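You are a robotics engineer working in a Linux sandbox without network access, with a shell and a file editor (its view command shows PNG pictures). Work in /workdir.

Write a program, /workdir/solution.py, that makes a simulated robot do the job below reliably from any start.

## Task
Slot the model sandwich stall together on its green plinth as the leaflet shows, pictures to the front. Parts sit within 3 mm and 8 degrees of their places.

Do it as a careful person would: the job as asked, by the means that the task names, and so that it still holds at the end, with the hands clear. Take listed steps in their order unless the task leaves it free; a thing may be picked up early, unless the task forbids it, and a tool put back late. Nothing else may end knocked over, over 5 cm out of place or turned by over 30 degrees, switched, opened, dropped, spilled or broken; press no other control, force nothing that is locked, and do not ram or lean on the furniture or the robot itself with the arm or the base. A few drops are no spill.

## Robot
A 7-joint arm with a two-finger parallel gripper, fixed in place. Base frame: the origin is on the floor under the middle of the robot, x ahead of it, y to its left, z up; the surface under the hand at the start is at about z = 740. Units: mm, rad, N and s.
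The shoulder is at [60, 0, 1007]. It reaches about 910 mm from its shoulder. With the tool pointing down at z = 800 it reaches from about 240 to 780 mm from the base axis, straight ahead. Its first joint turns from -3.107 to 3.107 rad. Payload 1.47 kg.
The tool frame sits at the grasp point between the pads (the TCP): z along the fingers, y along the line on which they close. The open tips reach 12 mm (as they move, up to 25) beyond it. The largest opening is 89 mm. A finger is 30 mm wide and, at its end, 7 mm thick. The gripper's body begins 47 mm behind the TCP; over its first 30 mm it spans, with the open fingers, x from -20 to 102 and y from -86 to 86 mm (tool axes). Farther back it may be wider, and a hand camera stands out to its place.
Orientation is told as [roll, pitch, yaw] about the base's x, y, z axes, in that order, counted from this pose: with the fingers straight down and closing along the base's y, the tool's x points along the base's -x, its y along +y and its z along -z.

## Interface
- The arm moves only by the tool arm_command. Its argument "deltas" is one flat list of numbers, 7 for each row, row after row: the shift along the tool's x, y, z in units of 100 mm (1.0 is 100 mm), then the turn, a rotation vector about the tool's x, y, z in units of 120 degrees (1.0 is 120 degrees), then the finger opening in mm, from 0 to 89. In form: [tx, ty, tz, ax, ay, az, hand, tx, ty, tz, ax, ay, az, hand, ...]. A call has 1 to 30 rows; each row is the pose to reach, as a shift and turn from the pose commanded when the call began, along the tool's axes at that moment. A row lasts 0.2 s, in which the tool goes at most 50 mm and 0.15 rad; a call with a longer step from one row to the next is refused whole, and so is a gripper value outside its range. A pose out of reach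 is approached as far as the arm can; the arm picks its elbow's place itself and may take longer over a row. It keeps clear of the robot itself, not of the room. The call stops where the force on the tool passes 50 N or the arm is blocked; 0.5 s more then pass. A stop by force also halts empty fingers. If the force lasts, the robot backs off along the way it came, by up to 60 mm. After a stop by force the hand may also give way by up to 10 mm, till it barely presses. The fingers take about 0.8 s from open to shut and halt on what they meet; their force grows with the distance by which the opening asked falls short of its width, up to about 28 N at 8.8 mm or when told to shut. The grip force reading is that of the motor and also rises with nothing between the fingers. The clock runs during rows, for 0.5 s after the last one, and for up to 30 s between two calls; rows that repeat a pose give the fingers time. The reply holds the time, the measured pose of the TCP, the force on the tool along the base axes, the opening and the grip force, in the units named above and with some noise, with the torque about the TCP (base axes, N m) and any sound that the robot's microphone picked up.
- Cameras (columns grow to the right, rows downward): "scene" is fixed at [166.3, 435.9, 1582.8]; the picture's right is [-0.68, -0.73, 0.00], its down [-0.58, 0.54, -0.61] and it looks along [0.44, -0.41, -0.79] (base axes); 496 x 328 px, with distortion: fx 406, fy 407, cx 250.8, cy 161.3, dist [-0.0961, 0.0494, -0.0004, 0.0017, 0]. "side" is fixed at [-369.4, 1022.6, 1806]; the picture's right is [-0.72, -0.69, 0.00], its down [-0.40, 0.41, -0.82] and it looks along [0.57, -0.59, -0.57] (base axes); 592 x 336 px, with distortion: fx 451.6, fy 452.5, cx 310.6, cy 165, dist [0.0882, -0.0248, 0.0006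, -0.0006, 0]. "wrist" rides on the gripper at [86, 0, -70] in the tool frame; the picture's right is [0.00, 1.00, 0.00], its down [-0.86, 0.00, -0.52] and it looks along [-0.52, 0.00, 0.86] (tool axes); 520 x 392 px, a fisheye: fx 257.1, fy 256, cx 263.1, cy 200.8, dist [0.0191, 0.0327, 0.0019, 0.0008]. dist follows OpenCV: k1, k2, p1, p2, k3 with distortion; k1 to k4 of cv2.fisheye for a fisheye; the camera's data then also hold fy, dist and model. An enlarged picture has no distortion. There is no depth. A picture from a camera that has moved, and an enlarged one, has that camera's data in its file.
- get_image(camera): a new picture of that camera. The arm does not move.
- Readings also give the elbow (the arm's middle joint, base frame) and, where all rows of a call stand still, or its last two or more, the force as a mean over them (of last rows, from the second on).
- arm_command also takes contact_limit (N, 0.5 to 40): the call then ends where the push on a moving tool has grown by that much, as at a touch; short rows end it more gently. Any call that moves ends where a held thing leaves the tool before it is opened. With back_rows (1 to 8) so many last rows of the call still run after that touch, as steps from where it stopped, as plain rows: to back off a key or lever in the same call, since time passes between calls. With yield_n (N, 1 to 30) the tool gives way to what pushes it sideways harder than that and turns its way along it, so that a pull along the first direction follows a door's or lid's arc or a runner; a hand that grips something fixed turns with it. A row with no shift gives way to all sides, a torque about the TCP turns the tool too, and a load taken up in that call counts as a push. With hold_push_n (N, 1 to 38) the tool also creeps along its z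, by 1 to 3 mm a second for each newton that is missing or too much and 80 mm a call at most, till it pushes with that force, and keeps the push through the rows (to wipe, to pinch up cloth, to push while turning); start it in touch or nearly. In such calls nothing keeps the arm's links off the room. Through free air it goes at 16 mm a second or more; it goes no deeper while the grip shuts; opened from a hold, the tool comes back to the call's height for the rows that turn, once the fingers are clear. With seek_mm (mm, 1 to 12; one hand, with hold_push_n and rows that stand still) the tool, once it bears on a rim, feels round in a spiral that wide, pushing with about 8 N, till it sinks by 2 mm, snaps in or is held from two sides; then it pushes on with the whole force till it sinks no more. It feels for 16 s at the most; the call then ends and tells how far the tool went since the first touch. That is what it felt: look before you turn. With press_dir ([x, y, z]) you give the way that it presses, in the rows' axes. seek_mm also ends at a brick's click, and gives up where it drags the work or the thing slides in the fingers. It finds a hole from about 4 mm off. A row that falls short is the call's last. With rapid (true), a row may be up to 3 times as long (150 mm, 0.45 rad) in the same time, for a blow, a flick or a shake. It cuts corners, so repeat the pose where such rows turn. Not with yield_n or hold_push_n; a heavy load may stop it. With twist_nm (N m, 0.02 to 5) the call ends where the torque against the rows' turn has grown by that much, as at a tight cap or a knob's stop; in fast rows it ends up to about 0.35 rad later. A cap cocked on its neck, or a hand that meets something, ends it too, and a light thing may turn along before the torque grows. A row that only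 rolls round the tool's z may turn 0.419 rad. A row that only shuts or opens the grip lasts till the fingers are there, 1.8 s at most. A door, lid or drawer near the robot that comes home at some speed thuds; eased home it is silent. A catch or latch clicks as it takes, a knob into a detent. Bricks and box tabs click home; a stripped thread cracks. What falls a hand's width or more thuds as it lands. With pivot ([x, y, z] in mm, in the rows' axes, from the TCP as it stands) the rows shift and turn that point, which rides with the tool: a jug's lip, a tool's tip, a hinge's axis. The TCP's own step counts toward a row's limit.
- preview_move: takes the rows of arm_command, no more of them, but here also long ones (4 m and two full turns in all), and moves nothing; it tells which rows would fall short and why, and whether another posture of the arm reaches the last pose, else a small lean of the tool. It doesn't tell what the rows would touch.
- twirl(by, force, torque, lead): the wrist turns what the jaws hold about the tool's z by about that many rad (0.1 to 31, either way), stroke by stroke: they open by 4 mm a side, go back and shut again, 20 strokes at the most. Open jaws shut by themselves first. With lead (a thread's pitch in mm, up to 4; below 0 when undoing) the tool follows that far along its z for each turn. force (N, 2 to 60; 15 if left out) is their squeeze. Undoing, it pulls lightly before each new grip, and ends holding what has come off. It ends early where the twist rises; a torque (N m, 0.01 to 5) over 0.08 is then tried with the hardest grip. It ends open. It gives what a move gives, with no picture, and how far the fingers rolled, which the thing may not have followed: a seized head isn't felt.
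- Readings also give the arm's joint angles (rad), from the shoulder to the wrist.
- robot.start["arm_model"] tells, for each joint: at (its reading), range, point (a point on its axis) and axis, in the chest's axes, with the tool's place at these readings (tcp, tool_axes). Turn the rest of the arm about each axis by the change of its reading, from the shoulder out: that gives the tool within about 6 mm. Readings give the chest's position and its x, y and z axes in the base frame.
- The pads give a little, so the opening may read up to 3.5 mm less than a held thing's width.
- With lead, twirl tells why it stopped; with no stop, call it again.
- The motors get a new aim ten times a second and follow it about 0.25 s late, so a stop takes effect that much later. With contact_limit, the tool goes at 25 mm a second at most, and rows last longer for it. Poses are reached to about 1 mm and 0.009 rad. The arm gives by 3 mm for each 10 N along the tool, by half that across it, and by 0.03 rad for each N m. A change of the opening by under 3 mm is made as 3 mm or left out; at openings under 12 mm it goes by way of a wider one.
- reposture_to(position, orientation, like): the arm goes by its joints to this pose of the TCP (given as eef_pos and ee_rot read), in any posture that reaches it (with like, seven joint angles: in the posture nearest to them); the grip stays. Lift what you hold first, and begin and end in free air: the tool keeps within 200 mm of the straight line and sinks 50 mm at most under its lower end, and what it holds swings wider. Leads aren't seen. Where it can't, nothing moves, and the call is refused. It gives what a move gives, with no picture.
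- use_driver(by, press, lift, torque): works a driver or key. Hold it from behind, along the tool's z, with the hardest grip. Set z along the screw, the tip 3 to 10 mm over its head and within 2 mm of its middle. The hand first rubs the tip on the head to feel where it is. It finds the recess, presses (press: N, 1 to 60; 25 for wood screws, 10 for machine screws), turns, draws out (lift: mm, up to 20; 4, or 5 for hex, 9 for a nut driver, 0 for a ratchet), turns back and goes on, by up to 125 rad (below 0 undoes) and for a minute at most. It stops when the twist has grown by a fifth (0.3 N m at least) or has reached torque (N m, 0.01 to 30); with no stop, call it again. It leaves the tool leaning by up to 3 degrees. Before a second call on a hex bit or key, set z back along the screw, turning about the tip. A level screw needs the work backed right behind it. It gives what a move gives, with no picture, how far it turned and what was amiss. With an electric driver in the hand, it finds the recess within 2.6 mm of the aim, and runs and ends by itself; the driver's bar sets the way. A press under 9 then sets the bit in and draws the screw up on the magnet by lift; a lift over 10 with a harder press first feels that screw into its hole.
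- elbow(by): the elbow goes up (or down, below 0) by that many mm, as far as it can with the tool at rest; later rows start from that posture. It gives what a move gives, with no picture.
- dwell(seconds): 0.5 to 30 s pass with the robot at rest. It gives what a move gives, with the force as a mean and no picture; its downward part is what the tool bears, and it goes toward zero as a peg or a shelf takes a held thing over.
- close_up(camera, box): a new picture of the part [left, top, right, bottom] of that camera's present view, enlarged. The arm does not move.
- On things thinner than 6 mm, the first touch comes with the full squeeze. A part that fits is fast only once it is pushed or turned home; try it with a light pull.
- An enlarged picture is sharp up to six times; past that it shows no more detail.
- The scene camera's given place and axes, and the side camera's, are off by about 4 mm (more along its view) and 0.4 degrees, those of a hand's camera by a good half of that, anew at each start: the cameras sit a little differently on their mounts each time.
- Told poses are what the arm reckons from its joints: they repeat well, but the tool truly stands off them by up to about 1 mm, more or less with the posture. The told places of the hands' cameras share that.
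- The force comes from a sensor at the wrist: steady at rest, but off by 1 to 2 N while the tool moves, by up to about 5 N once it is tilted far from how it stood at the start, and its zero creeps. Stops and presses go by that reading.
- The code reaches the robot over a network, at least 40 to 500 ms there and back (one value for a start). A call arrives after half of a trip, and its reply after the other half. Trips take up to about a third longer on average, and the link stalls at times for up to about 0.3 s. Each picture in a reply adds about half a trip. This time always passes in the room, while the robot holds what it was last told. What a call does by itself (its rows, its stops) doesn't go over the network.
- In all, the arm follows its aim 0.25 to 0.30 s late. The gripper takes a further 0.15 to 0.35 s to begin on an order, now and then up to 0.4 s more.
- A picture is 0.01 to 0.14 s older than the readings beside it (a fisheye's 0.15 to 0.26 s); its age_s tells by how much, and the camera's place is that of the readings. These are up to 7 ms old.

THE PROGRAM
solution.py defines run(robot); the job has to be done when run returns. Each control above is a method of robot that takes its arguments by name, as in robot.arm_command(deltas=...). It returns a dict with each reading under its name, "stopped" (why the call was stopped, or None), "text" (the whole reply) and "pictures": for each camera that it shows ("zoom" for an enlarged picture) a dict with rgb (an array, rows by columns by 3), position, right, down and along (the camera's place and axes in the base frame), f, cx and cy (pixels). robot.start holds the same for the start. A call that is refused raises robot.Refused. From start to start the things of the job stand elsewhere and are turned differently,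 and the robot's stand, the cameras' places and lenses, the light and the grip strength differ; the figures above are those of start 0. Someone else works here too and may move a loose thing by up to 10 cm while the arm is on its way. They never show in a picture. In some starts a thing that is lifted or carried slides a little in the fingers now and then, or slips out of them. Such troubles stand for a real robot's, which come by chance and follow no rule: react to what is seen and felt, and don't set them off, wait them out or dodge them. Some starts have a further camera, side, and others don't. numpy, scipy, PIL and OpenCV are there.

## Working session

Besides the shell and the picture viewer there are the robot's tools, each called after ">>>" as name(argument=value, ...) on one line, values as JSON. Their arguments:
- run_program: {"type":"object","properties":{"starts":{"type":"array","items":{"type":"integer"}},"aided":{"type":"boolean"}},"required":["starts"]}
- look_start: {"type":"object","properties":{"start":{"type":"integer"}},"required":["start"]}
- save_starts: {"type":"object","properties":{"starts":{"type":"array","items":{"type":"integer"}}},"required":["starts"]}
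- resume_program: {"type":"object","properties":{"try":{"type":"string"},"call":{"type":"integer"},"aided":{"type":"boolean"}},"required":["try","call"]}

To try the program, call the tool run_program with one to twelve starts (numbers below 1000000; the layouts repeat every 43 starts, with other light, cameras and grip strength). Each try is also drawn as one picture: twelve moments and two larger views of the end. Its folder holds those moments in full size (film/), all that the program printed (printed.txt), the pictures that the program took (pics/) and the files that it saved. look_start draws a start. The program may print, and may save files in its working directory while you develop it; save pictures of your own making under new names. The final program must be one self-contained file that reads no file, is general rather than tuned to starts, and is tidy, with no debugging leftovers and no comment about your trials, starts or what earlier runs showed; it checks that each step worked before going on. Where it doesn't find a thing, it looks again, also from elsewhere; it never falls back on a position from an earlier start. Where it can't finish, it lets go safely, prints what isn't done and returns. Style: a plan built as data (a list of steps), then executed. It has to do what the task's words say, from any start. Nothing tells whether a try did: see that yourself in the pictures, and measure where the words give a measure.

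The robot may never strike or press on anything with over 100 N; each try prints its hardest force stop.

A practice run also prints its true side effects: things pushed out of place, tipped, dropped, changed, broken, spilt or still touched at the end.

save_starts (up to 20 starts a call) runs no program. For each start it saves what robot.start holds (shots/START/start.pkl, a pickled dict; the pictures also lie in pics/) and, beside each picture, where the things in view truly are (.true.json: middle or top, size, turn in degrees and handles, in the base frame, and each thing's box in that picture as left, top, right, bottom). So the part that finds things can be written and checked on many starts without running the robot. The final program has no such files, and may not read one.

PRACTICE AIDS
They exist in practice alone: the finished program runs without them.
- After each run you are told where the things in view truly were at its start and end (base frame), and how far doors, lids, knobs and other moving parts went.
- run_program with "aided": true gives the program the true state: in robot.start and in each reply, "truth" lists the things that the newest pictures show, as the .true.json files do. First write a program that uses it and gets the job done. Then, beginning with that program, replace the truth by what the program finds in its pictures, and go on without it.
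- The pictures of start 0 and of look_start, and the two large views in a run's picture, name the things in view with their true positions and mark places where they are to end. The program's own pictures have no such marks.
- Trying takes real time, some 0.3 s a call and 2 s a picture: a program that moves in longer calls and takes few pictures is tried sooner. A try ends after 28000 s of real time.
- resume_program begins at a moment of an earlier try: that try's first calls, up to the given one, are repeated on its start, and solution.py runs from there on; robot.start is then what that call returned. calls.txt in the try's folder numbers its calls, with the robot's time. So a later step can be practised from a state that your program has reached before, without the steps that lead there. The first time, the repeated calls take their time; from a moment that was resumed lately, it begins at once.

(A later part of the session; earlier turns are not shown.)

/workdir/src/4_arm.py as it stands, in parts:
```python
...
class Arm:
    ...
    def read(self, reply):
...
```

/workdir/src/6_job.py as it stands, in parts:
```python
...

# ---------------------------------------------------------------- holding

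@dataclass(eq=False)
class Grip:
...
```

```bash
cd /workdir; sed -n 421,811p src/6_job.py
```

```text
def way_out(room, where, gap):
    """The shift, along the fingers or straight up, on which the open hand has the more room."""
    ways = (-40 * where[:3, 2], 40 * UP)
    rooms = [min(room.left(pose(way * share) @ where, gap, enough=6) for share in (0.25, 0.5, 1))
             for way in ways]
    return ways[1] if rooms[1] > rooms[0] + 0.5 else ways[0]


# ---------------------------------------------------------------- the job

AIMS = grid(0, 3.5, 0.1)[:, :2]


def window(aim, size):
    """For each of the AIMS, from 0 to 1, whether it lies within that size of this one."""
    return 1 / (1 + (((AIMS - aim) / size) ** 6).sum(-1))


def chances(step, stops):
    """How likely each of the AIMS is the right one, given where the part has come to a stop so far."""
    chance = 1 / (1 + ((AIMS / (0.7, 0.4)) ** 2).sum(1)) ** 2.5
    rim = np.percentile([step.depth] + [stop[2] for stop in stops], 75)
    for stop in stops:
        caught = window(stop[:2], np.add(step.play, step.bevel))
        chance *= 0.1 + caught if stop[2] < rim - 1 else 1 - 0.7 * caught
        chance *= 1 - 0.85 * window(stop[:2], step.play)
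    return chance


class Job(Workplace):
    """Takes the parts and fits them."""

    def __init__(self, robot):
        super().__init__(robot)
        self.grip, self.misses = None, collections.Counter()
        self.dead_ends = collections.defaultdict(list)

    def place_of(self, name):
        """A thing's place in the plinth's frame, of the ways it may face the one nearest to its own."""
        if name == "plinth":
            return np.eye(4)
        step, now = STEPS[name], inv(self.plinth.pose) @ self.things[name].pose
        return min((at(*step.place) @ rz(turn) for turn in step.turns), key=lambda p: apart(p, now)[1])

    def in_place(self, part):
        place = self.plinth.pose @ self.place_of(part.name)
        tilt, angle = angle_between(part.pose[:3, 2], UP), apart(part.pose, place)[1]
        bears = part.name in TABS and part.name in MOUTHS
        return (norm(part.centre - apply(place, part.shape.centre)) < 2.7
                and tilt < (1.9 if bears else 6) and (part.shape.profile or angle < 7))

    def goal_of(self, step, turn):
        """Where the part is to end, given how the things that take it stand."""
        if step.onto == ("board",):
            return upright(self.board.pose @ at(*step.place) @ rz(turn)) @ step.rest
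        ideal, actual = [], []
        for name in step.onto:
            mouth = [(x, 0, MOUTHS[name]) for x in (-10, 10)]
            ideal += list(apply(self.place_of(name), mouth))
            actual += list(apply(inv(self.plinth.pose) @ self.things[name].pose, mouth))
        ideal, actual = (np.array(points)[:, :2] @ (1, 1j) for points in (ideal, actual))
        yaw = np.angle(((actual - actual.mean()) * np.conj(ideal - ideal.mean())).sum())
        middle = actual.mean() + (complex(*step.place[:2]) - ideal.mean()) * np.exp(1j * yaw)
        local = at(middle.real, middle.imag, step.place[2]) @ rz(np.degrees(yaw) + turn)
        return upright(self.plinth.pose @ local)

    def suits(self, room, where, grip, lift, margin):
        """Whether the hand has room to open and close at this pose and can go up from it."""
        states = (0, grip.opening), (lift / 2, grip.opening), (0, grip.width)
        return (where[2, 2] < -0.3 and where[2, 0] > -0.72
                and all(room.left(pose(UP * z) @ where, gap, enough=margin + 1) > margin
                        for z, gap in states)
                and all(self.arm.chain.solve(pose(UP * z) @ where) is not None for z in (lift, 0)))

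    def choose(self, grips, part, goals, lift, steepest):
        """A grip on the part as it lies with which it can be put at one of the goals, or None."""
        rolls, wide, bare = np.array(rolls_of(part)), self.room(part), self.room(part, clutter=False)
        options, goals = [], np.array(goals)
        for grip in grips:
            leans = lean_of(grip, rolls), lean_of(grip, goals)
            if leans[0] > 72 or leans[1] > (72 if part.shape.profile else steepest):
                continue
            cost = round(grip.cost + 0.7 * np.hypot(*leans)) + 25 * self.misses[part, grip.width]
            options += [(cost, grip, wide, 5.0), (cost + 15, grip, wide, 2.0)]
            options += [(cost + 200, grip, bare, 2.0)] * bool(self.clutter)

        def usable():
            for _, grip, room, margin in sorted(options, key=lambda option: option[0]):
                starts = (r for r in rolls if self.suits(room, r @ grip.hand, grip, 30, margin))
                for start in itertools.islice(starts, 1):
                    if any(self.suits(room, goal @ grip.hand, grip, lift, margin) for goal in goals):
                        yield grip, start

        for grip, start in itertools.islice(usable(), 15):
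            if any(self.way_to(near, grip.opening) for near in self.approaches(part, start, grip)):
                part.put(start)
                return grip
        return None

    def approaches(self, part, where, grip):
        """The poses, with the part not yet between the fingers, from which the hand may go straight to it."""
        goal, alone = where @ grip.hand, Room([Thing(part.name, part.shape, where)])
        for shift in (way_out(self.room(), goal, grip.opening), 30 * UP, 60 * UP):
            nears = [pose(shift * share) @ goal for share in (1, 1.4, 1.8)]
            yield next((near for near in nears if alone.left(near, 0) > 5), nears[-1])

    def pick(self, part, grip):
        arm = self.arm
        if not any(self.travel(near, grip.opening) for near in self.approaches(part, part.pose, grip)):
            raise Trouble(f"there is no way to the {part.name}")
        if self.refit([arm.look(surround(part, 8))], part) < 0.55:
            self.lost.add(part)
            raise Trouble(f"the {part.name} is not where it was")
        goal = part.pose @ grip.hand
        if not all(arm.line(stop, contact_limit=5) for stop in (between(goal, arm.pose, 0.12), goal)):
            raise Trouble(f"the fingers met something on their way to the {part.name}")
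        if grip.by_edges:
            self.reach_down(part.pose[:3, :3] @ grip.reach, grip)
        arm.fingers(grip.shut)
        if not grip.holds(arm.gap) or arm.gap > grip.width + 2:
            self.misses[part, grip.width] += 1
            self.lost.add(part)
            raise Trouble(f"the fingers did not close on the {part.name}")
        self.held, self.grip, self.haunts[part] = part, grip, [part.pose]
        part.put(part.pose, self.hand)
        part.local = pinched(part, grip)
        arm.shift(UP * 24, step=4, contact_limit=12)
        self.check_hold()

    def reach_down(self, way, grip):
        """Feels for what a plate lies on, and leaves room for the fingers to lengthen as they close."""
        arm = self.arm
        if not arm.shift(way + 3 * unit(way), step=1.5, contact_limit=2):
            arm.line(arm.pose @ at(0, 0, min(0, tip_of(grip.opening) - tip_of(grip.width) + 1.5)))

    def check_hold(self):
        if not self.grip.holds(self.arm.gap):
            raise Trouble(f"the {self.held.name} has slipped out")

    def let_go(self, where, parent=None):
        """Opens the fingers, takes the part to be at that pose and draws the hand away."""
        arm = self.arm
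        arm.fingers(self.grip.opening)
        self.held.put(where, parent)
        self.held = None
        arm.shift(way_out(self.room(), arm.pose, arm.gap), step=7, contact_limit=6)

    def untried(self, part, goals):
        """Those of the goals that are unlike the poses from which no grip let the part go in."""
        old = [where @ rz(turn) for where in self.dead_ends[part] for turn in (0, 180)]
        return [goal for goal in goals if all(max(np.divide(apart(goal, o), (80, 35))) > 1 for o in old)]

    def clear_spots(self, part):
        """For each stopover, poses of the part on the bench before the board, away from other things."""
        others = [thing for thing in self.present() + self.clutter if thing is not part]
        points = self.floor_at(apply(self.board.pose, corners(range(-200, 201, 50), (-235,), (0,))))
        room = np.min([other.shape.distance(apply(inv(other.pose), points + 8 * UP)) for other in others], 0)
        order = np.argsort(norm(points - part.centre, axis=1) - 10 * np.minimum(room, 100))
        for stopover in STOPOVERS[part.name]:
            rests = lying(part.shape, [stopover], 30)
            yield self.untried(part, [pose(point) @ rest for point in points[order[:2]] for rest in rests])

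    def put_down(self, part):
        """Lowers the held part at the first clear spot that suits, till it touches."""
        arm, room = self.arm, self.room()
        spots = [spot for spots in self.clear_spots(part)
                 for spot in sorted(spots, key=lambda spot: apart(spot, part.pose)[1])]
        for margin, spot in itertools.product((2.0, 0.0), spots):
            goal = pose(4 * UP) @ spot @ inv(part.local)
            if self.suits(room, goal, self.grip, 21, margin) and self.travel(pose(21 * UP) @ goal):
                break
        else:
            raise Trouble(f"there is no place to put the {part.name} down")
        arm.line(pose(8 * UP) @ goal)
        self.check_hold()
        near = surround(part, 12)
        self.measure_held(arm.look(near), self.overview(np.vstack([near, surround(self.plinth, 0)]))[0])
        arm.shift(-22 * UP, step=2, contact_limit=2, rest=0)
        self.check_hold()
        self.let_go(pose((part.centre - apply(spot, part.shape.centre)) * (1, 1, 0)) @ spot)

    def free_slots(self, part):
        """The steps that stand the part in a free slot of the board, in a way not yet tried."""
        room = self.room(part)
        slots = sorted(TABS, key=lambda name: norm(apply(self.board.pose, HOLDERS[name])[:2]))
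        for parking in parkings(part.name, slots):
            goal = self.goal_of(parking, 0)
            if self.untried(part, [goal]) and room.around(part.shape, pose(15 * UP) @ goal, 3) > 1:
                yield parking

    def errands(self, step, part):
        """Goals for the part, with the lift and the lean that they allow: its place, then stopovers."""
        yield [self.goal_of(step, turn) for turn in step.turns], step.depth + 8, 56
        self.dead_ends[part].append(part.pose)
        for parking in self.free_slots(part):
            yield [self.goal_of(parking, turn) for turn in parking.turns], parking.depth + 8, 56
        for spots in filter(None, self.clear_spots(part)):
            yield spots, 25, 72

    def fetch(self, step, part):
        """Takes the part so that it can go in, or else so that it can be put down for a new grip."""
        for errand in self.errands(step, part):
            grip = self.choose(grips_for(step), part, *errand)
            if grip is not None:
                return self.pick(part, grip)
        raise Hopeless(f"there is no way to hold the {part.name}")

    def deliver(self, step, part):
        """Fits the held part, or else leaves it where it can be taken with a better grip."""
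        if not any(self.seat(joint, part) for joint in itertools.chain([step], self.free_slots(part))):
            self.put_down(part)

    def seat(self, step, part):
        """Brings the held part beside its place, if there is a way, slides it in and lets go."""
        room, base = self.room(), self.board if "board" in step.onto else self.plinth
        for margin, turn in itertools.product((12.0, 5.0, 2.0, 1.0), step.turns):
            goal = self.goal_of(step, turn)
            wait = pose(base.pose[:3, :3] @ (*step.aside, step.depth + 15)) @ goal
            if (self.suits(room, goal @ inv(part.local), self.grip, step.depth + 8, margin)
                    and self.travel(wait @ inv(part.local))):
                break
        else:
            return False
        self.haunts[part][1:] = [goal]
        self.sight(step, part, turn)
        if self.shifted(step):
            return False
        self.feel_in(step, part, turn)
        self.let_go(self.goal_of(step, turn), base)
        return True

    def sight(self, step, part, turn):
        """Measures what takes the held part, and the part, which may have slid in the fingers."""
        arm, plinth = self.arm, self.plinth
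        self.check_hold()
        mouth = pose(step.depth * UP) @ self.goal_of(step, turn)
        view = arm.look(np.vstack([surround(part, 10), apply(mouth, part.shape.skin)]))
        before = plinth.local
        seen = self.fit([view], [plinth], {plinth: (1, 1, 0, 0, 0, 0.4)}) > 0.7
        if not seen:
            plinth.local = before
        scene, quality = self.overview(np.vstack([surround(part, 15), surround(plinth, 0)]))
        if not seen and quality < 0.6 and "board" not in step.onto:
            self.lost.add(plinth)
            raise Trouble("the plinth is not where it was")
        for name in set(step.onto) - {"plinth"}:
            thing = self.things[name]
            tilt = min(0.4, 28 / thing.shape.radius)
            self.fit_leaning([view], thing, (0.4, 0.4, 0.1, tilt, tilt / 2, tilt))
        self.measure_held(view, scene)

    def measure_held(self, view, scene):
        """Fits the held part, which may have slid down or turned between the pads."""
        part = self.held
        slid = [inv(self.arm.pose) @ pose(-by * UP) @ part.pose for by in (0, 4, 8, 13)]
        if part.shape.profile:
            self.best_fit([view, scene], part, slid, (2.5, 1, 2.5, 2, 4, 0))
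            self.fit([view], [part], {part: (0.7, 0.7, 0.5, 1, 1, 0)})
            return
        across = abs(self.grip.hand[:3, 1])
        spread = np.r_[2 - 1.6 * across, 0.4 + 2.6 * across]
        self.best_fit([view, scene], part, slid, np.maximum(spread, 1.5 * self.grip.by_edges))
        if not self.grip.by_edges:
            self.fit([view], [part], {part: (0.4, 0.4, 0.1, 0.3, 0.2, 0.3)})

    def feel_in(self, step, part, turn):
        """Lowers the part at the likeliest spot, again and again, till it slides home."""
        arm, stops, height = self.arm, [], step.depth + 11
        skin = apply(step.rest, part.shape.skin)
        lead = skin[skin[:, 2] < skin[:, 2].min() + 0.5].mean(0) if step.depth < 30 else 36 * UP

        def offset():
            return apply(step.rest @ inv(self.goal_of(step, turn)) @ part.pose @ inv(step.rest), lead) - lead

        for attempt in range(18):
            goal, chance = self.goal_of(step, turn) @ inv(step.rest), chances(step, stops)
            trials = AIMS[np.argsort(-chance)[:200]]
            best = trials[np.argmax(window(trials[:, None], step.play) @ chance)]
            for _ in range(5):
                wanted = goal @ at(*best, height) @ step.rest @ inv(part.local)
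                if apart(arm.pose, wanted)[1] < 0.35:
                    wanted = pose(goal[:3, :3] @ (np.r_[best, height] - offset())) @ arm.pose
                arm.line(wanted, step=4, contact_limit=4)
                if (window(offset()[:2], step.play) - 0.7 * window(best, step.play)) @ chance > 0:
                    break
            arm.shift(-UP * (offset()[2] + 3 - step.home[0]), step=3, contact_limit=4, rest=0)
            self.check_hold()
            as_before = attempt % 6 and abs(offset()[2] - stops[-1][2]) < 2.5
            if abs(offset()[2]) > 0.85 * step.home[1] and not as_before:
                self.sight(step, part, turn)
            if offset()[2] < step.home[0]:
                raise Trouble(f"the {part.name} has missed its place")
            if offset()[2] < step.home[1]:
                return
            stops.append(offset())
            height = offset()[2] + 3.5
            arm.shift(UP * 3.5, rest=0)
        raise Trouble(f"the {part.name} does not go in")

    def fit_leaning(self, views, part, spread):
        """Fits a part that is at its place, where a plate may lean as far as its slot lets it."""
        guesses = [part.local] + [upright(part.local) @ rx(lean) for lean in (-2.7, 2.7) if part.name in TABS]
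        return self.best_fit(views, part, guesses, spread,
                             lambda _, thing: 1 - 0.04 * angle_between(thing.pose[:3, 2], UP))

    def check(self, part):
        """Looks whether the fitted part is at its place, from other sides too if in doubt."""
        arm, before = self.arm, part.local
        spread = (0.8, 0.8, 1.2, 1, 1, 0 if part.shape.profile else 1)
        views = [arm.look(surround(part, 10)), self.overview(surround(self.plinth, 40))[0]]
        for yaws in ((), (135, 90), (-135, -90)):
            if self.go_and_see(part.centre, 220, yaws):
                views = [view for view in views if view.camera is self.wrist][-1:]
                views.append(arm.look(surround(part, 15)))
            part.local = before
            if self.fit_leaning(views, part, spread) > 0.5 and self.in_place(part):
                return
        self.lost.add(part)
        raise Trouble(f"the {part.name} does not sit at its place")

    def shifted(self, step):
        """The parts that are to take the step's part but are no longer quite in place."""
        parts = [self.things[name] for name in step.onto if name in STEPS]
        return [part for part in parts if part in self.lost or not self.in_place(part)]

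    def do(self, step):
        """Does a step, from whatever state its part is in."""
        part = self.things[step.part]
        for _ in range(8):
            self.locate(self.plinth)
            self.locate(part)
            if self.held is None:
                if self.in_place(part):
                    return part.put(part.pose, self.plinth)
                for other in self.shifted(step):
                    self.lost.add(other)
                    self.do(STEPS[other.name])
                self.fetch(step, part)
            self.deliver(step, part)
            if self.in_place(part):
                return self.check(part)
            self.haunts[part] = [part.pose]
            self.lost.add(part)
        raise Hopeless(f"no grip on the {part.name} lets it go in")

    def recover(self):
        """Gets the hand clear after a trouble, and notes a part that has left it."""
        arm = self.arm
        arm.follow([arm.pose], rest=4)
        if self.held is None:
            arm.fingers(arm.gap + 10 if arm.opening < arm.gap - 1 else arm.opening)
        elif not self.grip.holds(arm.gap):
            self.held.put(self.held.pose)
            self.lost.add(self.held)
            self.held = None
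        arm.shift(UP * 30, step=5, contact_limit=10)

    def persist(self, action, *arguments):
        """Does something, trying anew after a trouble; tells whether it is done."""
        for _ in range(10):
            try:
                action(*arguments)
                return True
            except Trouble as trouble:
                print(f"Trouble: {trouble}.")
                with contextlib.suppress(Trouble):
                    self.recover()
                if isinstance(trouble, Hopeless):
                    break
        return False

    def withdraw(self):
        """Takes a part that is still held back to where it came from, and the hand well clear."""
        arm = self.arm
        if self.held is not None:
            if self.travel(pose(25 * UP) @ self.haunts[self.held][0] @ inv(self.held.local)):
                self.check_hold()
            arm.shift(-300 * UP, step=4, contact_limit=2)
            self.let_go(self.held.pose)
        if self.plinth.local is None or not self.go_and_see(self.plinth.centre, 330):
            arm.shift(80 * UP, contact_limit=5)


def run(robot):
    job, left = Job(robot), list(PLAN)
    if job.persist(job.survey):
        while left and job.persist(job.do, left[0]):
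            del left[0]
    job.persist(job.withdraw)
    print(f"Not fitted: {', '.join(step.part for step in left)}." if left else "The stall is complete.")
```

```bash
cd /workdir; cat dev/wrap.py; cat dev/drop.py; cat dev/sim.py; cat dev/sim2.py; cat dev/rs.py dev/lib.py dev/rv.py dev/ed.py dev/tr.sh
```

```text
# ======== development wrapper (never in the final file)
import pickle as _pk, time as _tm, traceback as _tb
np.set_printoptions(precision=2, suppress=True, linewidth=200)
_print = print
_LOG = []; _S = {'n': 0, 't': 0}
def _six(T): return np.r_[T[:3, 3], turn_of(T)]
def _p(*a):
    with open('trace.txt', 'a') as f: _print(f"[{_S['n']} {_S['t']:.0f}]", *a, file=f)
def _snap(things, view): return {t.name: view.where(t).copy() for t in things if t.local is not None}
_fit0 = fit
def fit(views, shown, free, things):
    before = {t: t.local.copy() for t in free}
    things0 = things; things = list(things) + [t for t in shown if t not in things]
    pre = [(_snap(things + [v.camera], v)) for v in views]
    q = _fit0(views, shown, free, things0)
    k = len(_LOG)
    _LOG.append(dict(views=[v.idx for v in views], shown=[t.name for t in shown], free={t.name: s for t, s in free.items()},
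                     pre=pre, post=[_snap(things + [v.camera], v) for v in views], q=q, call=_S['n']))
    _p(f"  fit#{k} v{[v.idx for v in views]} q={q:.2f}", *[f"{t.name}:{_six(inv(pose(pivot_of(t))) @ inv(before[t]) @ t.local @ pose(pivot_of(t)))}" for t in free])
    return q
_VIEWS = []
_vi = View.__init__
def _vinit(self, picture, camera, hand):
    _vi(self, picture, camera, hand); self.idx = len(_VIEWS)
    _VIEWS.append(dict(lens=dict(picture), camera=camera.name, campose=camera.pose.copy(), hand=hand.pose.copy(), gap=_S.get('gap', 89), truth=_S.get('truth'), call=_S['n']))
View.__init__ = _vinit
def _truth(T):
    job = _S.get('job'); T = T['things'] if isinstance(T, dict) else T; out = []
    for t in T:
        if 'centre' not in t or 'yaw' not in t: continue
        c = np.array(t['centre'])
        near = [x for x in job.present() if x.name.split()[-1] in t['name'].split() and (x.name.split()[0] in t['name'] or 'side wall' in t['name'] and x.name != 'back wall')] if job else []
        if not near: continue
        x = min(near, key=lambda x: norm(x.centre - c)); e = x.centre - c
        if x is job.held or norm(e) > 3.5 and x.name != 'board': out.append(f"{x.name}{'*' * (x is job.held)} true{c} y{t['yaw']} t{t.get('tilt')} err{e.round(1)}")
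    if out: _p('   TRUTH', '; '.join(out))
class _Robot:
    def __init__(s, r): s.r = r; s.start = r.start; s.Refused = r.Refused
    def __getattr__(s, name):
        f = getattr(s.r, name)
        def call(**k):
            _S['n'] += 1; L = f(**k)
            if 'time' in L: _S['t'] = L['time']
            if L.get('truth') and name == 'close_up': _truth(L['truth']); _S['truth'] = L['truth']
            if 'eef_pos' in L:
                _S['gap'] = L['finger_gap']; d = k.get('deltas', [0] * 7)
                _p('@' + name[:3], len(d) // 7, *[f'{a[:4]}={b}' for a, b in k.items() if a != 'deltas'], np.array(L['eef_pos']), np.degrees(L['ee_rot']).round(1), 'F', np.array(L['ft_force']), 'g', L['finger_gap'], L['grip_force'], 'j3', L['joint angles'][2], (L['stopped'] or '')[:60],
                   ' | '.join(l for l in L['text'].split('\n') if not l.startswith(('time', 'eef', 'ee_', 'ft_', 'moment', 'finger_', 'grip_', 'joint', 'elbow', 'chest', 'mean', 'stopped', 'truth', 'stops so')))[:200])
            return L
        return call
def _trace(cls, name, show):
    f = getattr(cls, name)
    def g(self, *a, **k):
        _p('>>', name, *[getattr(x, 'part', getattr(x, 'name', '')) for x in a][:1]); t0 = _tm.process_time()
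        r = f(self, *a, **k)
        if show: _p('<<', name, show(self, r, *a), f'cpu {_tm.process_time() - t0:.1f}')
        return r
    setattr(cls, name, g)
_trace(Workplace, 'calibrate', lambda s, r: (_six(inv(s.arm.mount) @ s.wrist.local), _six(s.plinth.pose)))
_trace(Job, 'choose', lambda s, r, *a: r and (_six(r.hand @ DOWN), r.width))
_lg = Job.let_go
def _letgo(self, where, *a): _p('   let go: off', _six(inv(where) @ self.held.pose)); return _lg(self, where, *a)
Job.let_go = _letgo
for _n in ('pick', 'put_down', 'check', 'recover', 'sight'): _trace(Job, _n, None)
_trace(Workplace, 'find', lambda s, r, t, *g: (t.centre, round(angle_between(t.pose[:3, 2], UP)), [(c.centre[:2].round(), round(c.shape.radius)) for c in s.clutter]))
_trace(Workplace, 'examine', lambda s, r, t, p, *g: (p, r))
_cr = Workplace.credence
def _cred(self, views, thing): r = _cr(self, views, thing); _p(f'    fit# credence {r:.2f}', thing.centre, round(angle_between(thing.pose[:3, 2], UP))); return r
Workplace.credence = _cred
_pt = pattern
def pattern(view, thing, others): r = _pt(view, thing, others); _p('    PATTERN', thing.name, view.idx, np.round(r, 3)); return r
def print(*a): _print(*a); _p('PRINT', *a)
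_ji = Job.__init__
def _jinit(self, robot): _ji(self, robot); _S['job'] = self
Job.__init__ = _jinit
_fi = Job.feel_in
def _feel(self, step, part, turn, *a):
    rd = self.arm.read; skin = apply(step.rest, part.shape.skin)
    lead = skin[skin[:, 2] < skin[:, 2].min() + 0.5].mean(0) if step.depth < 30 else 36 * UP
    def read(L): rd(L); _p('    off' + '!' * bool(L['stopped']), _six(pose(-lead) @ step.rest @ inv(self.goal_of(step, turn)) @ part.pose @ inv(step.rest) @ pose(lead)))
    self.arm.read = read
    try: return _fi(self, step, part, turn, *a)
    finally: del self.arm.read
Job.feel_in = _feel
_SNAPS = []
def _state(job):
    arm = job.arm
    return dict(call=_S['n'], things={n: (t.local is not None and t.local.copy(), t.parent and t.parent.name) for n, t in job.things.items()},
                lost=[t.name for t in job.lost], held=job.held and job.held.name, grip=job.grip and vars(job.grip), haunts={t.name: list(h) for t, h in job.haunts.items()},
                clutter=[c.shape.solids for c in job.clutter], hand=arm.pose.copy(), joints=arm.joints.copy(), gap=arm.gap, opening=arm.opening, wrist=job.wrist.local.copy(),
                trim=arm.trim, scene=arm.cameras['scene'].local, earlier=[(v.idx, {t.name: p for t, p in v.known.items()}) for v in job.earlier])
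def _resume(robot, run, k):
    import glob
    L = _pk.load(open(glob.glob(f'/workdir/runs/{run}*')[0] + '/log.pkl', 'rb')); s = L['snaps'][k]; now = robot.start
    robot.start = L['start']; job = Job(robot); arm = job.arm; T = job.things | {'hand': job.hand, 'surroundings': job.surroundings}
    for n, (loc, par) in s['things'].items(): T[n].local = None if loc is False else loc; T[n].parent = T.get(par)
    job.lost = {T[n] for n in s['lost']}; job.held = T.get(s['held']); job.grip = s['grip'] and Grip(**s['grip'])
    job.haunts = {T[n]: h for n, h in s['haunts'].items()}; job.clutter = [Thing('clutter', Shape(c), np.eye(4)) for c in s['clutter']]
    arm.opening = s['opening']; job.wrist.local = s['wrist']; arm.trim = s.get('trim', np.eye(4)); arm.cameras['scene'].local = s.get('scene', arm.cameras['scene'].local)
    for i, known in s.get('earlier', []):
        v = View(L['views'][i]['lens'], job.wrist, job.hand); v.known = {T[n]: p for n, p in known.items()}; v.hand_shape = hand_shape(round(L['views'][i]['gap'])); job.earlier.append(v)
    arm.hand.local = s['hand']; arm.read(robot.dwell(seconds=0.5)); return job
def _snapshot(name):
    f = getattr(Job, name)
    def g(self, *a, **k):
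        _SNAPS.append(_state(self) | dict(what=name)); _p(f'snap#{len(_SNAPS) - 1}', name); return f(self, *a, **k)
    setattr(Job, name, g)
for _n in ('fetch', 'deliver', 'withdraw'): _snapshot(_n)
_run0 = run
def run(robot):
    try: _run0(_Robot(robot))
    except BaseException: _print(_tb.format_exc()[-300:]); _p(_tb.format_exc())
    finally:
        _pk.dump(dict(fits=_LOG, views=_VIEWS, snaps=_SNAPS, start={k: v for k, v in robot.start.items() if k != 'truth'}), open('log.pkl', 'wb')); print('calls', _S['n'], 'time', _S['t'], 'pics', len(_VIEWS), 'cpu', round(_tm.process_time()))

_DROP = dict(p=0.3, parts=None, left=3, seed=0)
def _inject(job, part, rng):
    arm = job.arm; f0 = arm.follow
    def follow(path, **k):
        del arm.follow
        far = [k for k, p in enumerate(path) if k and norm((p - path[0])[:2, 3]) > 8] or [len(path) - 1]
        n = max(0, rng.choice(far) - 2); a = max(0, n - 6)
        if a: f0(path[:a], rest=0)
        back, deltas = inv(arm.pose), []
        for k in range(a, min(len(path), n + 5)):
            step = back @ path[k]; deltas += [*step[:3, 3] / 100, *turn_of(step) / 120, arm.gap + 4 if k >= n else 0]
        arm.read(arm.robot.arm_command(deltas=[float(d) for d in deltas]))
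        _p('INJECT DROP', part.name, part.centre); arm.fingers(0); arm.stopped = 'dropped for practice'; return False
    arm.follow = follow
def _rng(job): return _DROP.setdefault('rng', np.random.default_rng(int(abs(job.arm.lenses['scene']['f'] * 1000 + _DROP['seed']))))
_seat0 = Job.deliver
def _seat(self, step, part):
    rng = _rng(self)
    if (part.name in _DROP['parts'] if _DROP['parts'] else rng.random() < _DROP['p']) and _DROP['left'] > 0 and part.name not in _DROP.setdefault('done', set()):
        _DROP['left'] -= 1; _DROP['done'].add(part.name); _inject(self, part, rng)
    return _seat0(self, step, part)
Job.deliver = _seat
# kinematic dry run: no pictures, fits are skipped
from lib import *
import copy
class Fake:
    class Refused(Exception): pass
    def __init__(s,n):
        s.start=pickle.load(open(f'/workdir/shots/{n}/start.pkl','rb')); s.ch=Chain(s.start); s.T=s.ch.tool.copy(); s.g=89; s.q=np.array(s.start['joint angles']); s.rows=0; s.calls=0; s.width=0
    def arm_command(s,deltas,**k):
        d=np.array(deltas).reshape(-1,7); assert len(d)<=30; s.rows+=len(d); s.calls+=1
        P=[s.T]+[s.T@pose(r[:3]*100,r[3:6]*120) for r in d]
        for a,b in zip(P,P[1:]): x,y=apart(a,b); assert x<50 and y<8.59,(x,y)
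        s.T=P[-1]; s.g=max(d[-1,6],s.width if d[-1,6]<s.width else 0); q=s.q
        for p in P[1:]:
            q2=s.ch.solve(p,q)
            if q2 is None: s.noik=getattr(s,'noik',0)+1; break
            q=q2
        s.q=q
        if abs(q[[2,4,6]]).max()>3.03 or q[3]>2.9: s.lim=getattr(s,'lim',0)+1
        return {'eef_pos':s.T[:3,3],'ee_rot':Rotation.from_matrix((s.T@DOWN)[:3,:3]).as_euler('xyz'),'finger_gap':s.g,'joint angles':s.q,'ft_force':[0,0,0],'stopped':None,'grip_force':0}
def setup(n,seed=0):
    r=Fake(n); j=Job(r); tr={t['name']:t for t in truth(n)}; c=tr['model chalkboard']['centre']
    j.board.put(at(c[0]+80,c[1]+145,756)@rz(-90)); rng=np.random.default_rng(n+seed)
    for k,p in HOLDERS.items(): j.things[k].put(j.board.pose@at(*p),None if k=='plinth' else j.board)
    for k in ('table','parasol'):
        t=tr.get('model '+k); th=j.things[k]
        if t and t['tilt']:
            best=[]
            for yaw in rng.permutation(np.arange(0,360,5)):
                T=pose(t['centre'])@rz(yaw)@rx(t['tilt'])@pose(-th.shape.centre); P=apply(T,th.shape.skin)
                best.append((min(0,j.board.shape.distance(apply(inv(j.board.pose),P)).min()+1.5),len(best),T))
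            th.put(max(best,key=lambda b:b[:2])[2])
    j.fit=lambda *a,**k:1.0; j.arm.look=lambda *a,**k:None
    def find(t):
        tilt={'table':76,'parasol':67}[t.name]; z=t.pose[:3,2]; yaw=np.degrees(np.arctan2(z[1],z[0]))+90
        t.put(pose(j.floor_at([t.centre])[0])@rz(yaw)@lying(t.shape,[tilt],360)[0]); j.lost.discard(t)
        assert j.go_and_see(t.centre,200,(180,135,-135))
    j.find=find
    def feel(step,part,turn): j.arm.line(j.goal_of(step,turn)@inv(part.local))
    j.feel_in=feel
    return r,j
if __name__=='__main__':
  V='-v' in sys.argv; L='-l' in sys.argv
  for n in [int(a) for a in sys.argv[1:] if a[0]!='-']:
    r,j=setup(n); print('== start',n,j.board.pose[:2,3]); pk=j.pick; out=[]
    def pick(part,grip):
        r.width=grip.width; out.extend([part.name,round(angle_between(part.pose[:3,2],UP)),'grip',six(grip.hand@DOWN).round(0),'lean',round(angle_between((part.pose@grip.hand)[:3,2],-UP))]); pk(part,grip)
    j.pick=pick; rl=j.let_go
    def release(*a): out.extend(['place lean',round(angle_between(r.T[:3,2],-UP)),'room',round(j.room().left(r.T,j.grip.opening),1)]); rl(*a)
    j.let_go=release
    for st in PLAN:
        t0=time.time(); r0=r.rows; out.clear(); part=j.things[st.part]
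        if L and not part.shape.profile and st.part!='chalkboard':
            j.places[st.part]=at(*st.place)@rz(st.turns[0]); part.put(j.plinth.pose@j.places[st.part],j.plinth); continue
        try: j.fetch(st,part); j.seat(st,part)
        except Trouble as e: print(*out,'TROUBLE',e); break
        if V or part.shape.profile: print(*out,'rows',r.rows-r0,'cpu',round(time.time()-t0,1))
# kinematic dry run of drop recovery: python3 sim2.py N seed [parts]
from lib import *
from sim import Fake
import collections, os
def setup(n, k, rng):
    r=Fake(n); j=Job(r); c=[t for t in truth(n) if t['name']=='model chalkboard'][0]['centre']
    j.board.put(at(c[0]+80,c[1]+145,756)@rz(-90))
    for name,p in HOLDERS.items(): j.things[name].put(j.board.pose@at(*p),None if name=='plinth' else j.board)
    for st in PLAN[:k]: j.things[st.part].put(j.plinth.pose@at(*st.place)@rz(st.turns[0]),j.plinth)
    j.fit=lambda *a,**k:1.0; j.arm.look=lambda *a,**k:None; j.overview=lambda *a:(None,1); j.sight=lambda *a:None; j.check=lambda *a:None; j.measure_held=lambda *a:None
    j.arm.raise_elbow=lambda:None
    j.feel_in=lambda step,part,turn: j.arm.line(j.goal_of(step,turn)@inv(part.local))
    j.reach_down=lambda way,grip: j.arm.shift(way*0.95)
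    return r,j
def land(j,part,rng):
    st=STEPS[part.name]; a=part.centre; b=apply(j.plinth.pose,st.place); others=[t for t in j.present() if t is not part]
    for _ in range(500):
        p=a+(b-a)*rng.uniform(0.1,1)+rng.normal(size=3)*(25,25,0)
        rests=RESTS[part.name] if part.name not in TABS else [(90,0),(-90,0)]
        if part.name=='parasol': rests=rests[1:]
        T=pose(j.floor_at([p])[0])@rz(rng.uniform(0,360))@lying(part.shape,[rests[rng.integers(len(rests))]],360)[0]
        if Room(others).around(part.shape,pose(1.5*UP)@T,3)>0: return T
def settle(j,part):
    if part.centre[2]>j.floor_at([part.centre])[0][2]+5 and part.name in TABS and abs(part.pose[2,1])<0.2: return
    best=min(((apart(T,part.pose)[1],i,T) for i,T in enumerate(lying(part.shape,RESTS[part.name]+[(-90,0)]*(part.name in TABS),3))))[2]
    part.put(pose(j.floor_at([part.centre])[0])@best)
if __name__=='__main__':
  N,seed=int(sys.argv[1]),int(sys.argv[2]); names=[s.part for s in PLAN if len(sys.argv)<4 or any(a in s.part for a in sys.argv[3:])]
  for name in names:
    res=collections.Counter(); t0=time.time()
    for i in range(N):
        rng=np.random.default_rng([seed,i,len(name)]); n=int(rng.integers(43)); st=STEPS[name]; r,j=setup(n,PLAN.index(st),rng); part=j.things[name]
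        part.put(land(j,part,rng)); T0=part.pose; log=[]
        if os.environ.get('I') and i!=int(os.environ['I']): continue
        j.go_and_see(part.centre,230)
        def find(t): settle(j,t); j.lost.discard(t); j.go_and_see(t.centre,230,(180,135,-135)); t.name=='counter' and j.tell_face([],t,None)
        j.find=find; pk,lg=j.pick,j.let_go
        def pick(p,g): r.width=g.width; log.append('E' if g.by_edges else 'F'); pk(p,g)
        def let_go(w,parent=None): log.append({None:'d',j.board:'p',j.plinth:'!'}[parent]); lg(w,parent); os.environ.get('I') and print(log[-2:],six(inv(j.board.pose)@w).round(0),'grip',six(j.grip.hand).round(0),r.q)
        j.pick,j.let_go=pick,let_go
        if name=='counter': j.tell_face([],part,None)
        try: j.do(st)
        except Trouble as e: log.append('<'+str(e)[:22]+'>'); print('   ',name,'layout',n,'i',i,six(inv(j.board.pose)@T0).round(0),apply(inv(j.board.pose),apply(T0,part.shape.centre)).round(0),''.join(log))
        res[''.join(log)]+=1
    print(name,dict(res),round(time.time()-t0),flush=True)
# restore a snapshot:  job = restore(RUN, n)
from rv import *
def restore(run, k, L=None):
    L = L or getlog(run); s = L['snaps'][k]
    class R: start = L['start']
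    job = Job(R); arm = job.arm; T = job.things | {'hand': job.hand}
    for n, (loc, par) in s['things'].items(): T[n].local = None if loc is False else loc; T[n].parent = T.get(par)
    job.lost = {T[n] for n in s['lost']}; job.held = T.get(s['held']); job.grip = s['grip'] and Grip(**s['grip'])
    job.haunts = {T[n]: h for n, h in s['haunts'].items()}; job.clutter = [Thing('clutter', Shape(c), np.eye(4)) for c in s['clutter']]
    arm.hand.local = s['hand']; arm.joints = s['joints']; arm.gap = s['gap']; arm.opening = s['opening']; job.wrist.local = s['wrist']; arm.hand.shape = hand_shape(round(arm.gap))
    return job
import sys,glob,pickle,time
sys.path.insert(0,'/workdir/dev'); sys.path.insert(0,'/workdir')
for _f in sorted(glob.glob('/workdir/src/[0-9]*.py')): exec(compile(open(_f).read(),_f,'exec'))
from show import load,pic,mosaic
from tru import truth
np.set_printoptions(precision=2,suppress=True,linewidth=170)
def overlay(view,shown,things,scale=1):
    im=cv2.resize(view.rgb.astype(np.uint8),None,fx=scale,fy=scale,interpolation=cv2.INTER_CUBIC)
    for t in shown:
        p,w,d=view.marks(t,things,400)
        if not len(p): continue
        o,s,g=view.edges_across(p,w,d,4); wt=matches(o,s,np.zeros(len(p)),2.0)[0]
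        for u,k in zip(view.project(p),wt):
            cv2.circle(im,tuple(np.rint(((u+.5)*scale-.5)*16).astype(int)),18,(0,255,255) if k>.3 else (255,0,255),-1,cv2.LINE_AA,4)
    return im
def six(T): return np.r_[T[:3,3],turn_of(T)]
# python3 dev/rv.py RUN cols size fit#...   overlays of logged fits
from lib import *
import os
def getlog(run):
    d=[x for x in sorted(glob.glob('/workdir/runs/*')) if os.path.basename(x).startswith(run)][0]; return pickle.load(open(d+'/log.pkl','rb'))
def rebuild(L,k,when='post',vi=-1):
    f=L['fits'][k]; v=L['views'][f['views'][vi]]; P=f[when][vi]
    hand=Thing('hand',hand_shape(round(v['gap']*2)/2),v['hand']); cam=Thing(v['camera'],None,P[v['camera']])
    T={n:Thing(n,SHAPES[n],p.copy()) for n,p in P.items() if n in SHAPES}; T['hand']=hand
    return View(v['lens'],cam,hand),T,f
if __name__=='__main__':
    L=getlog(sys.argv[1]); ims=[]
    for a in sys.argv[4:]:
        if a[0]=='v': ims.append((a,np.ascontiguousarray(L['views'][int(a[1:])]['lens']['rgb'][::-1,::-1] if L['views'][int(a[1:])]['camera']=='wrist' else L['views'][int(a[1:])]['lens']['rgb']))); continue
        k,_,vi=a.lstrip('p').partition('.'); v,T,f=rebuild(L,int(k),'pre' if a[0]=='p' else 'post',int(vi or -1))
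        im=overlay(v,[T[n] for n in f['shown']],list(T.values()))
        ims.append((f"{a} {f['shown'][0]} {f['q']:.2f}",np.ascontiguousarray(im[::-1,::-1] if v.camera.name=='wrist' else im)))
    mosaic(ims,int(sys.argv[2]),int(sys.argv[3]))
def sub(path, *pairs):
    path='/workdir/'+path; s=open(path).read()
    for a,b in pairs:
        assert s.count(a)==1, (path, s.count(a), a[:70])
        s=s.replace(a,b)
    open(path,'w').write(s)
def cut(path, start, end, new):
    path='/workdir/'+path; s=open(path).read(); a=s.index(start); b=s.index(end,a) if end else len(s)
    open(path,'w').write(s[:a]+new+s[b:])
#!/bin/bash
# tr.sh RUN [from-regex] [n] : short trace
grep -v "fit#" /workdir/runs/$1/trace.txt | grep -v "    off" | awk "/${2:-INJECT|left the tool}/{f=1} f" | grep -v ">> choose\|>> examine\|choose None" | cut -c1-170 | { if [ "$4" = a ]; then cat; else grep -v "@arm"; fi; } | head -${3:-60}
```

```bash
cd /workdir; cat dev/slips.py; python3 dev/slips.py 2>&1 | cut -c1-200 | tail -40
```

```text
import glob,re,sys
for f in sorted(glob.glob('/workdir/runs/*/trace.txt')):
    L=open(f).read().split('\n'); pick=None; picks=0; out=[]
    for i,l in enumerate(L):
        m=re.match(r'\[(\d+) (\d+)\] (.*)',l)
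        if not m: continue
        n,t,r=int(m[1]),int(m[2]),m[3]
        if r.startswith('>> pick'): pick=r[8:]; picks+=1; t0=None; ph='pick'
        if r.startswith('>> sight'): ph='sight'
        if pick and t0 is None and 'cont=12' in r: t0=t; ph='carry'
        if 'PRINT' in r and ('left the tool' in r or 'slipped' in r):
            prev=[x for x in L[:i] if '@arm' in x][-1]; pos=re.search(r'\] @arm (\d+).*?(\[[^\]]*\])',prev)
            land=next((re.search(r'array\((\[.*?\])\), (\d+)',x) for x in L[i:] if '<< find' in x),None)
            out.append(f"   {pick} pick#{picks} t={t} +{t-t0 if t0 else None}s {ph} row {re.findall(r'row (\d+)',r)} of {pos[1]} at {pos[2]} -> {land and land.groups()}")
    if out: print(f.split('/')[-2],'picks',picks); print('\n'.join(out))
018_start8 picks 5
   table pick#1 t=133 +Nones pick row ['26'] of 28 at [378.7 -66.9 811.8] -> ('[387.36, 130.66, 751.29]', '77')
   parasol pick#3 t=260 +Nones pick row ['8'] of 30 at [ 447.7 -273.7  811.9] -> ('[ 520.53, -234.28,  770.11]', '144')
019_start11 picks 1
   back wall pick#1 t=67 +Nones pick row ['7'] of 20 at [733.6 126.5 896. ] -> ('[759.08, 189.67, 757.25]', '90')
019_start24 picks 11
   table pick#10 t=520 +Nones pick row ['16'] of 28 at [389.4 -48.1 813.2] -> ('[ 418.91, -109.59,  752.54]', '76')
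022_start2 picks 8
   back wall pick#5 t=289 +0s carry row [] of 8 at [363.8 255.5 787.8] -> ('[358.01, 211.7 , 741.58]', '89')
   back wall pick#8 t=406 +3s carry row ['6'] of 19 at [385.8 205.6 884.6] -> None
025_start10 picks 14
   back wall pick#4 t=233 +Nones pick row ['18'] of 18 at [384.6 163.8 853.2] -> ('[404.6 , 108.48, 742.26]', '90')
   back wall pick#8 t=408 +Nones pick row ['4'] of 13 at [384.7  66.2 851.5] -> ('[406.19,  11.41, 742.15]', '90')
025_start16 picks 21
   back wall pick#15 t=952 +Nones pick row ['9'] of 30 at [339.3 200.5 855.1] -> ('[386.36, 167.91, 740.89]', '90')
029_start11 picks 9
   left wall pick#2 t=97 +3s carry row ['8'] of 30 at [649.4 223.9 918.7] -> ('[673.87, 323.07, 749.66]', '101')
   left wall pick#3 t=171 +3s carry row ['13'] of 19 at [450.  263.  850.6] -> ('[503.15, 273.25, 751.68]', '90')
029_start13 picks 6
   roof pick#6 t=262 +4s carry row ['10'] of 16 at [580.3 165.9 915.4] -> ('[635.87, 169.67, 772.36]', '179')
029_start14 picks 14
   dark tree pick#8 t=308 +2s carry row ['10'] of 13 at [579.9  42.3 859.2] -> ('[595.07,  20.1 , 772.9 ]', '90')
029_start8 picks 16
   dotted panel pick#4 t=250 +5s carry row ['9'] of 30 at [592.4  -0.3 930.4] -> ('[600.12, -85.5 , 769.68]', '0')
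033_start2 picks 26
   right wall pick#11 t=840 +7s carry row ['28'] of 28 at [378.2 -96.  790.4] -> ('[360.6 , -79.81, 741.04]', '90')
   right wall pick#13 t=951 +5s carry row ['16'] of 30 at [682.7 267.2 834.3] -> ('[694.85, 250.54, 777.06]', '90')
   dotted panel pick#15 t=1055 +0s carry row [] of 8 at [ 600.2 -136.1  828.5] -> ('[ 599.53, -135.67,  769.96]', '0')
```

```bash
cd /workdir
grep -h "scene:" runs/033*/trace.txt runs/029*/trace.txt | grep -o "q=[0-9.]*" | cut -c3- | sort -n | awk '{a[NR]=$1} END{print NR, a[int(NR*0.01)], a[int(NR*0.03)], a[int(NR*0.1)], a[int(NR*0.25)], a[int(NR*0.5)]}'
python3 - <<'E'
s=open('/workdir/src/6_job.py').read()
a=s.index('\n\n# ---------------------------------------------------------------- holding'); b=s.index('\n\n# ---------------------------------------------------------------- the job')
open('/workdir/src/6_look.py','w').write(s[:a]); open('/workdir/src/7_hold.py','w').write(s[a:b]); open('/workdir/src/8_job.py','w').write(s[b:])
import os; os.remove('/workdir/src/6_job.py')
E
ls src; grep -h "plinth:" runs/033_start40/trace.txt | tail -12 | cut -c1-150;  grep -h "scene:" runs/033_start40/trace.txt | tail -8 | cut -c1-150
```

```text
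443 0.28 0.66 0.91 0.98 0.99
1_shapes.py
2_kit.py
3_vision.py
4_arm.py
5_plan.py
6_look.py
7_hold.py
8_job.py
[116 313]   fit#75 v[31] q=0.99 plinth:[-0.05 -0.9   0.    0.    0.   -0.04]
[182 494]   fit#132 v[50] q=0.00 plinth:[0. 0. 0. 0. 0. 0.]
[206 556]   fit#149 v[55] q=0.99 plinth:[-0.16  0.62  0.    0.    0.    0.11]
[248 686]   fit#200 v[68] q=0.00 plinth:[0. 0. 0. 0. 0. 0.]
[256 696]   fit#208 v[70] q=0.00 plinth:[0. 0. 0. 0. 0. 0.]
[279 748]   fit#226 v[76] q=0.99 plinth:[ 0.37 -0.15  0.    0.    0.   -0.11]
[298 784]   fit#238 v[81] q=0.99 plinth:[0.15 0.02 0.   0.   0.   0.  ]
[304 792]   fit#248 v[83] q=0.05 plinth:[0.   0.88 0.   0.   0.   0.17]
[326 819]   fit#258 v[85] q=0.08 plinth:[0.   1.05 0.   0.   0.   0.14]
[349 848]   fit#268 v[87] q=0.06 plinth:[0.   0.93 0.   0.   0.   0.06]
[376 886]   fit#278 v[89] q=0.41 plinth:[ 0.3  -1.98  0.    0.    0.    0.46]
[408 986]   fit#313 v[99] q=0.07 plinth:[-0.   -1.09  0.    0.    0.    0.15]
[290 763]   fit#233 v[79] q=1.00 scene:[ 0.13  0.07  0.02 -0.    0.    0.01]
[299 784]   fit#239 v[82] q=0.99 scene:[-0.08 -0.24  0.08 -0.    0.    0.01]
[305 792]   fit#249 v[84] q=0.66 scene:[ 2.59  1.43 -0.05 -0.   -0.   -0.  ]
[327 819]   fit#259 v[86] q=0.90 scene:[ 1.9   0.55  0.   -0.    0.    0.  ]
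[350 848]   fit#269 v[88] q=0.91 scene:[0.1  0.02 0.02 0.   0.   0.01]
[377 886]   fit#279 v[90] q=0.93 scene:[ 0.14 -0.04 -0.02 -0.    0.    0.02]
[381 894]   fit#288 v[92] q=0.89 scene:[ 0.5   0.05 -0.06 -0.   -0.    0.02]
[409 986]   fit#314 v[100] q=0.29 scene:[ 1.13 -1.12  0.05  0.   -0.   -0.  ]
```

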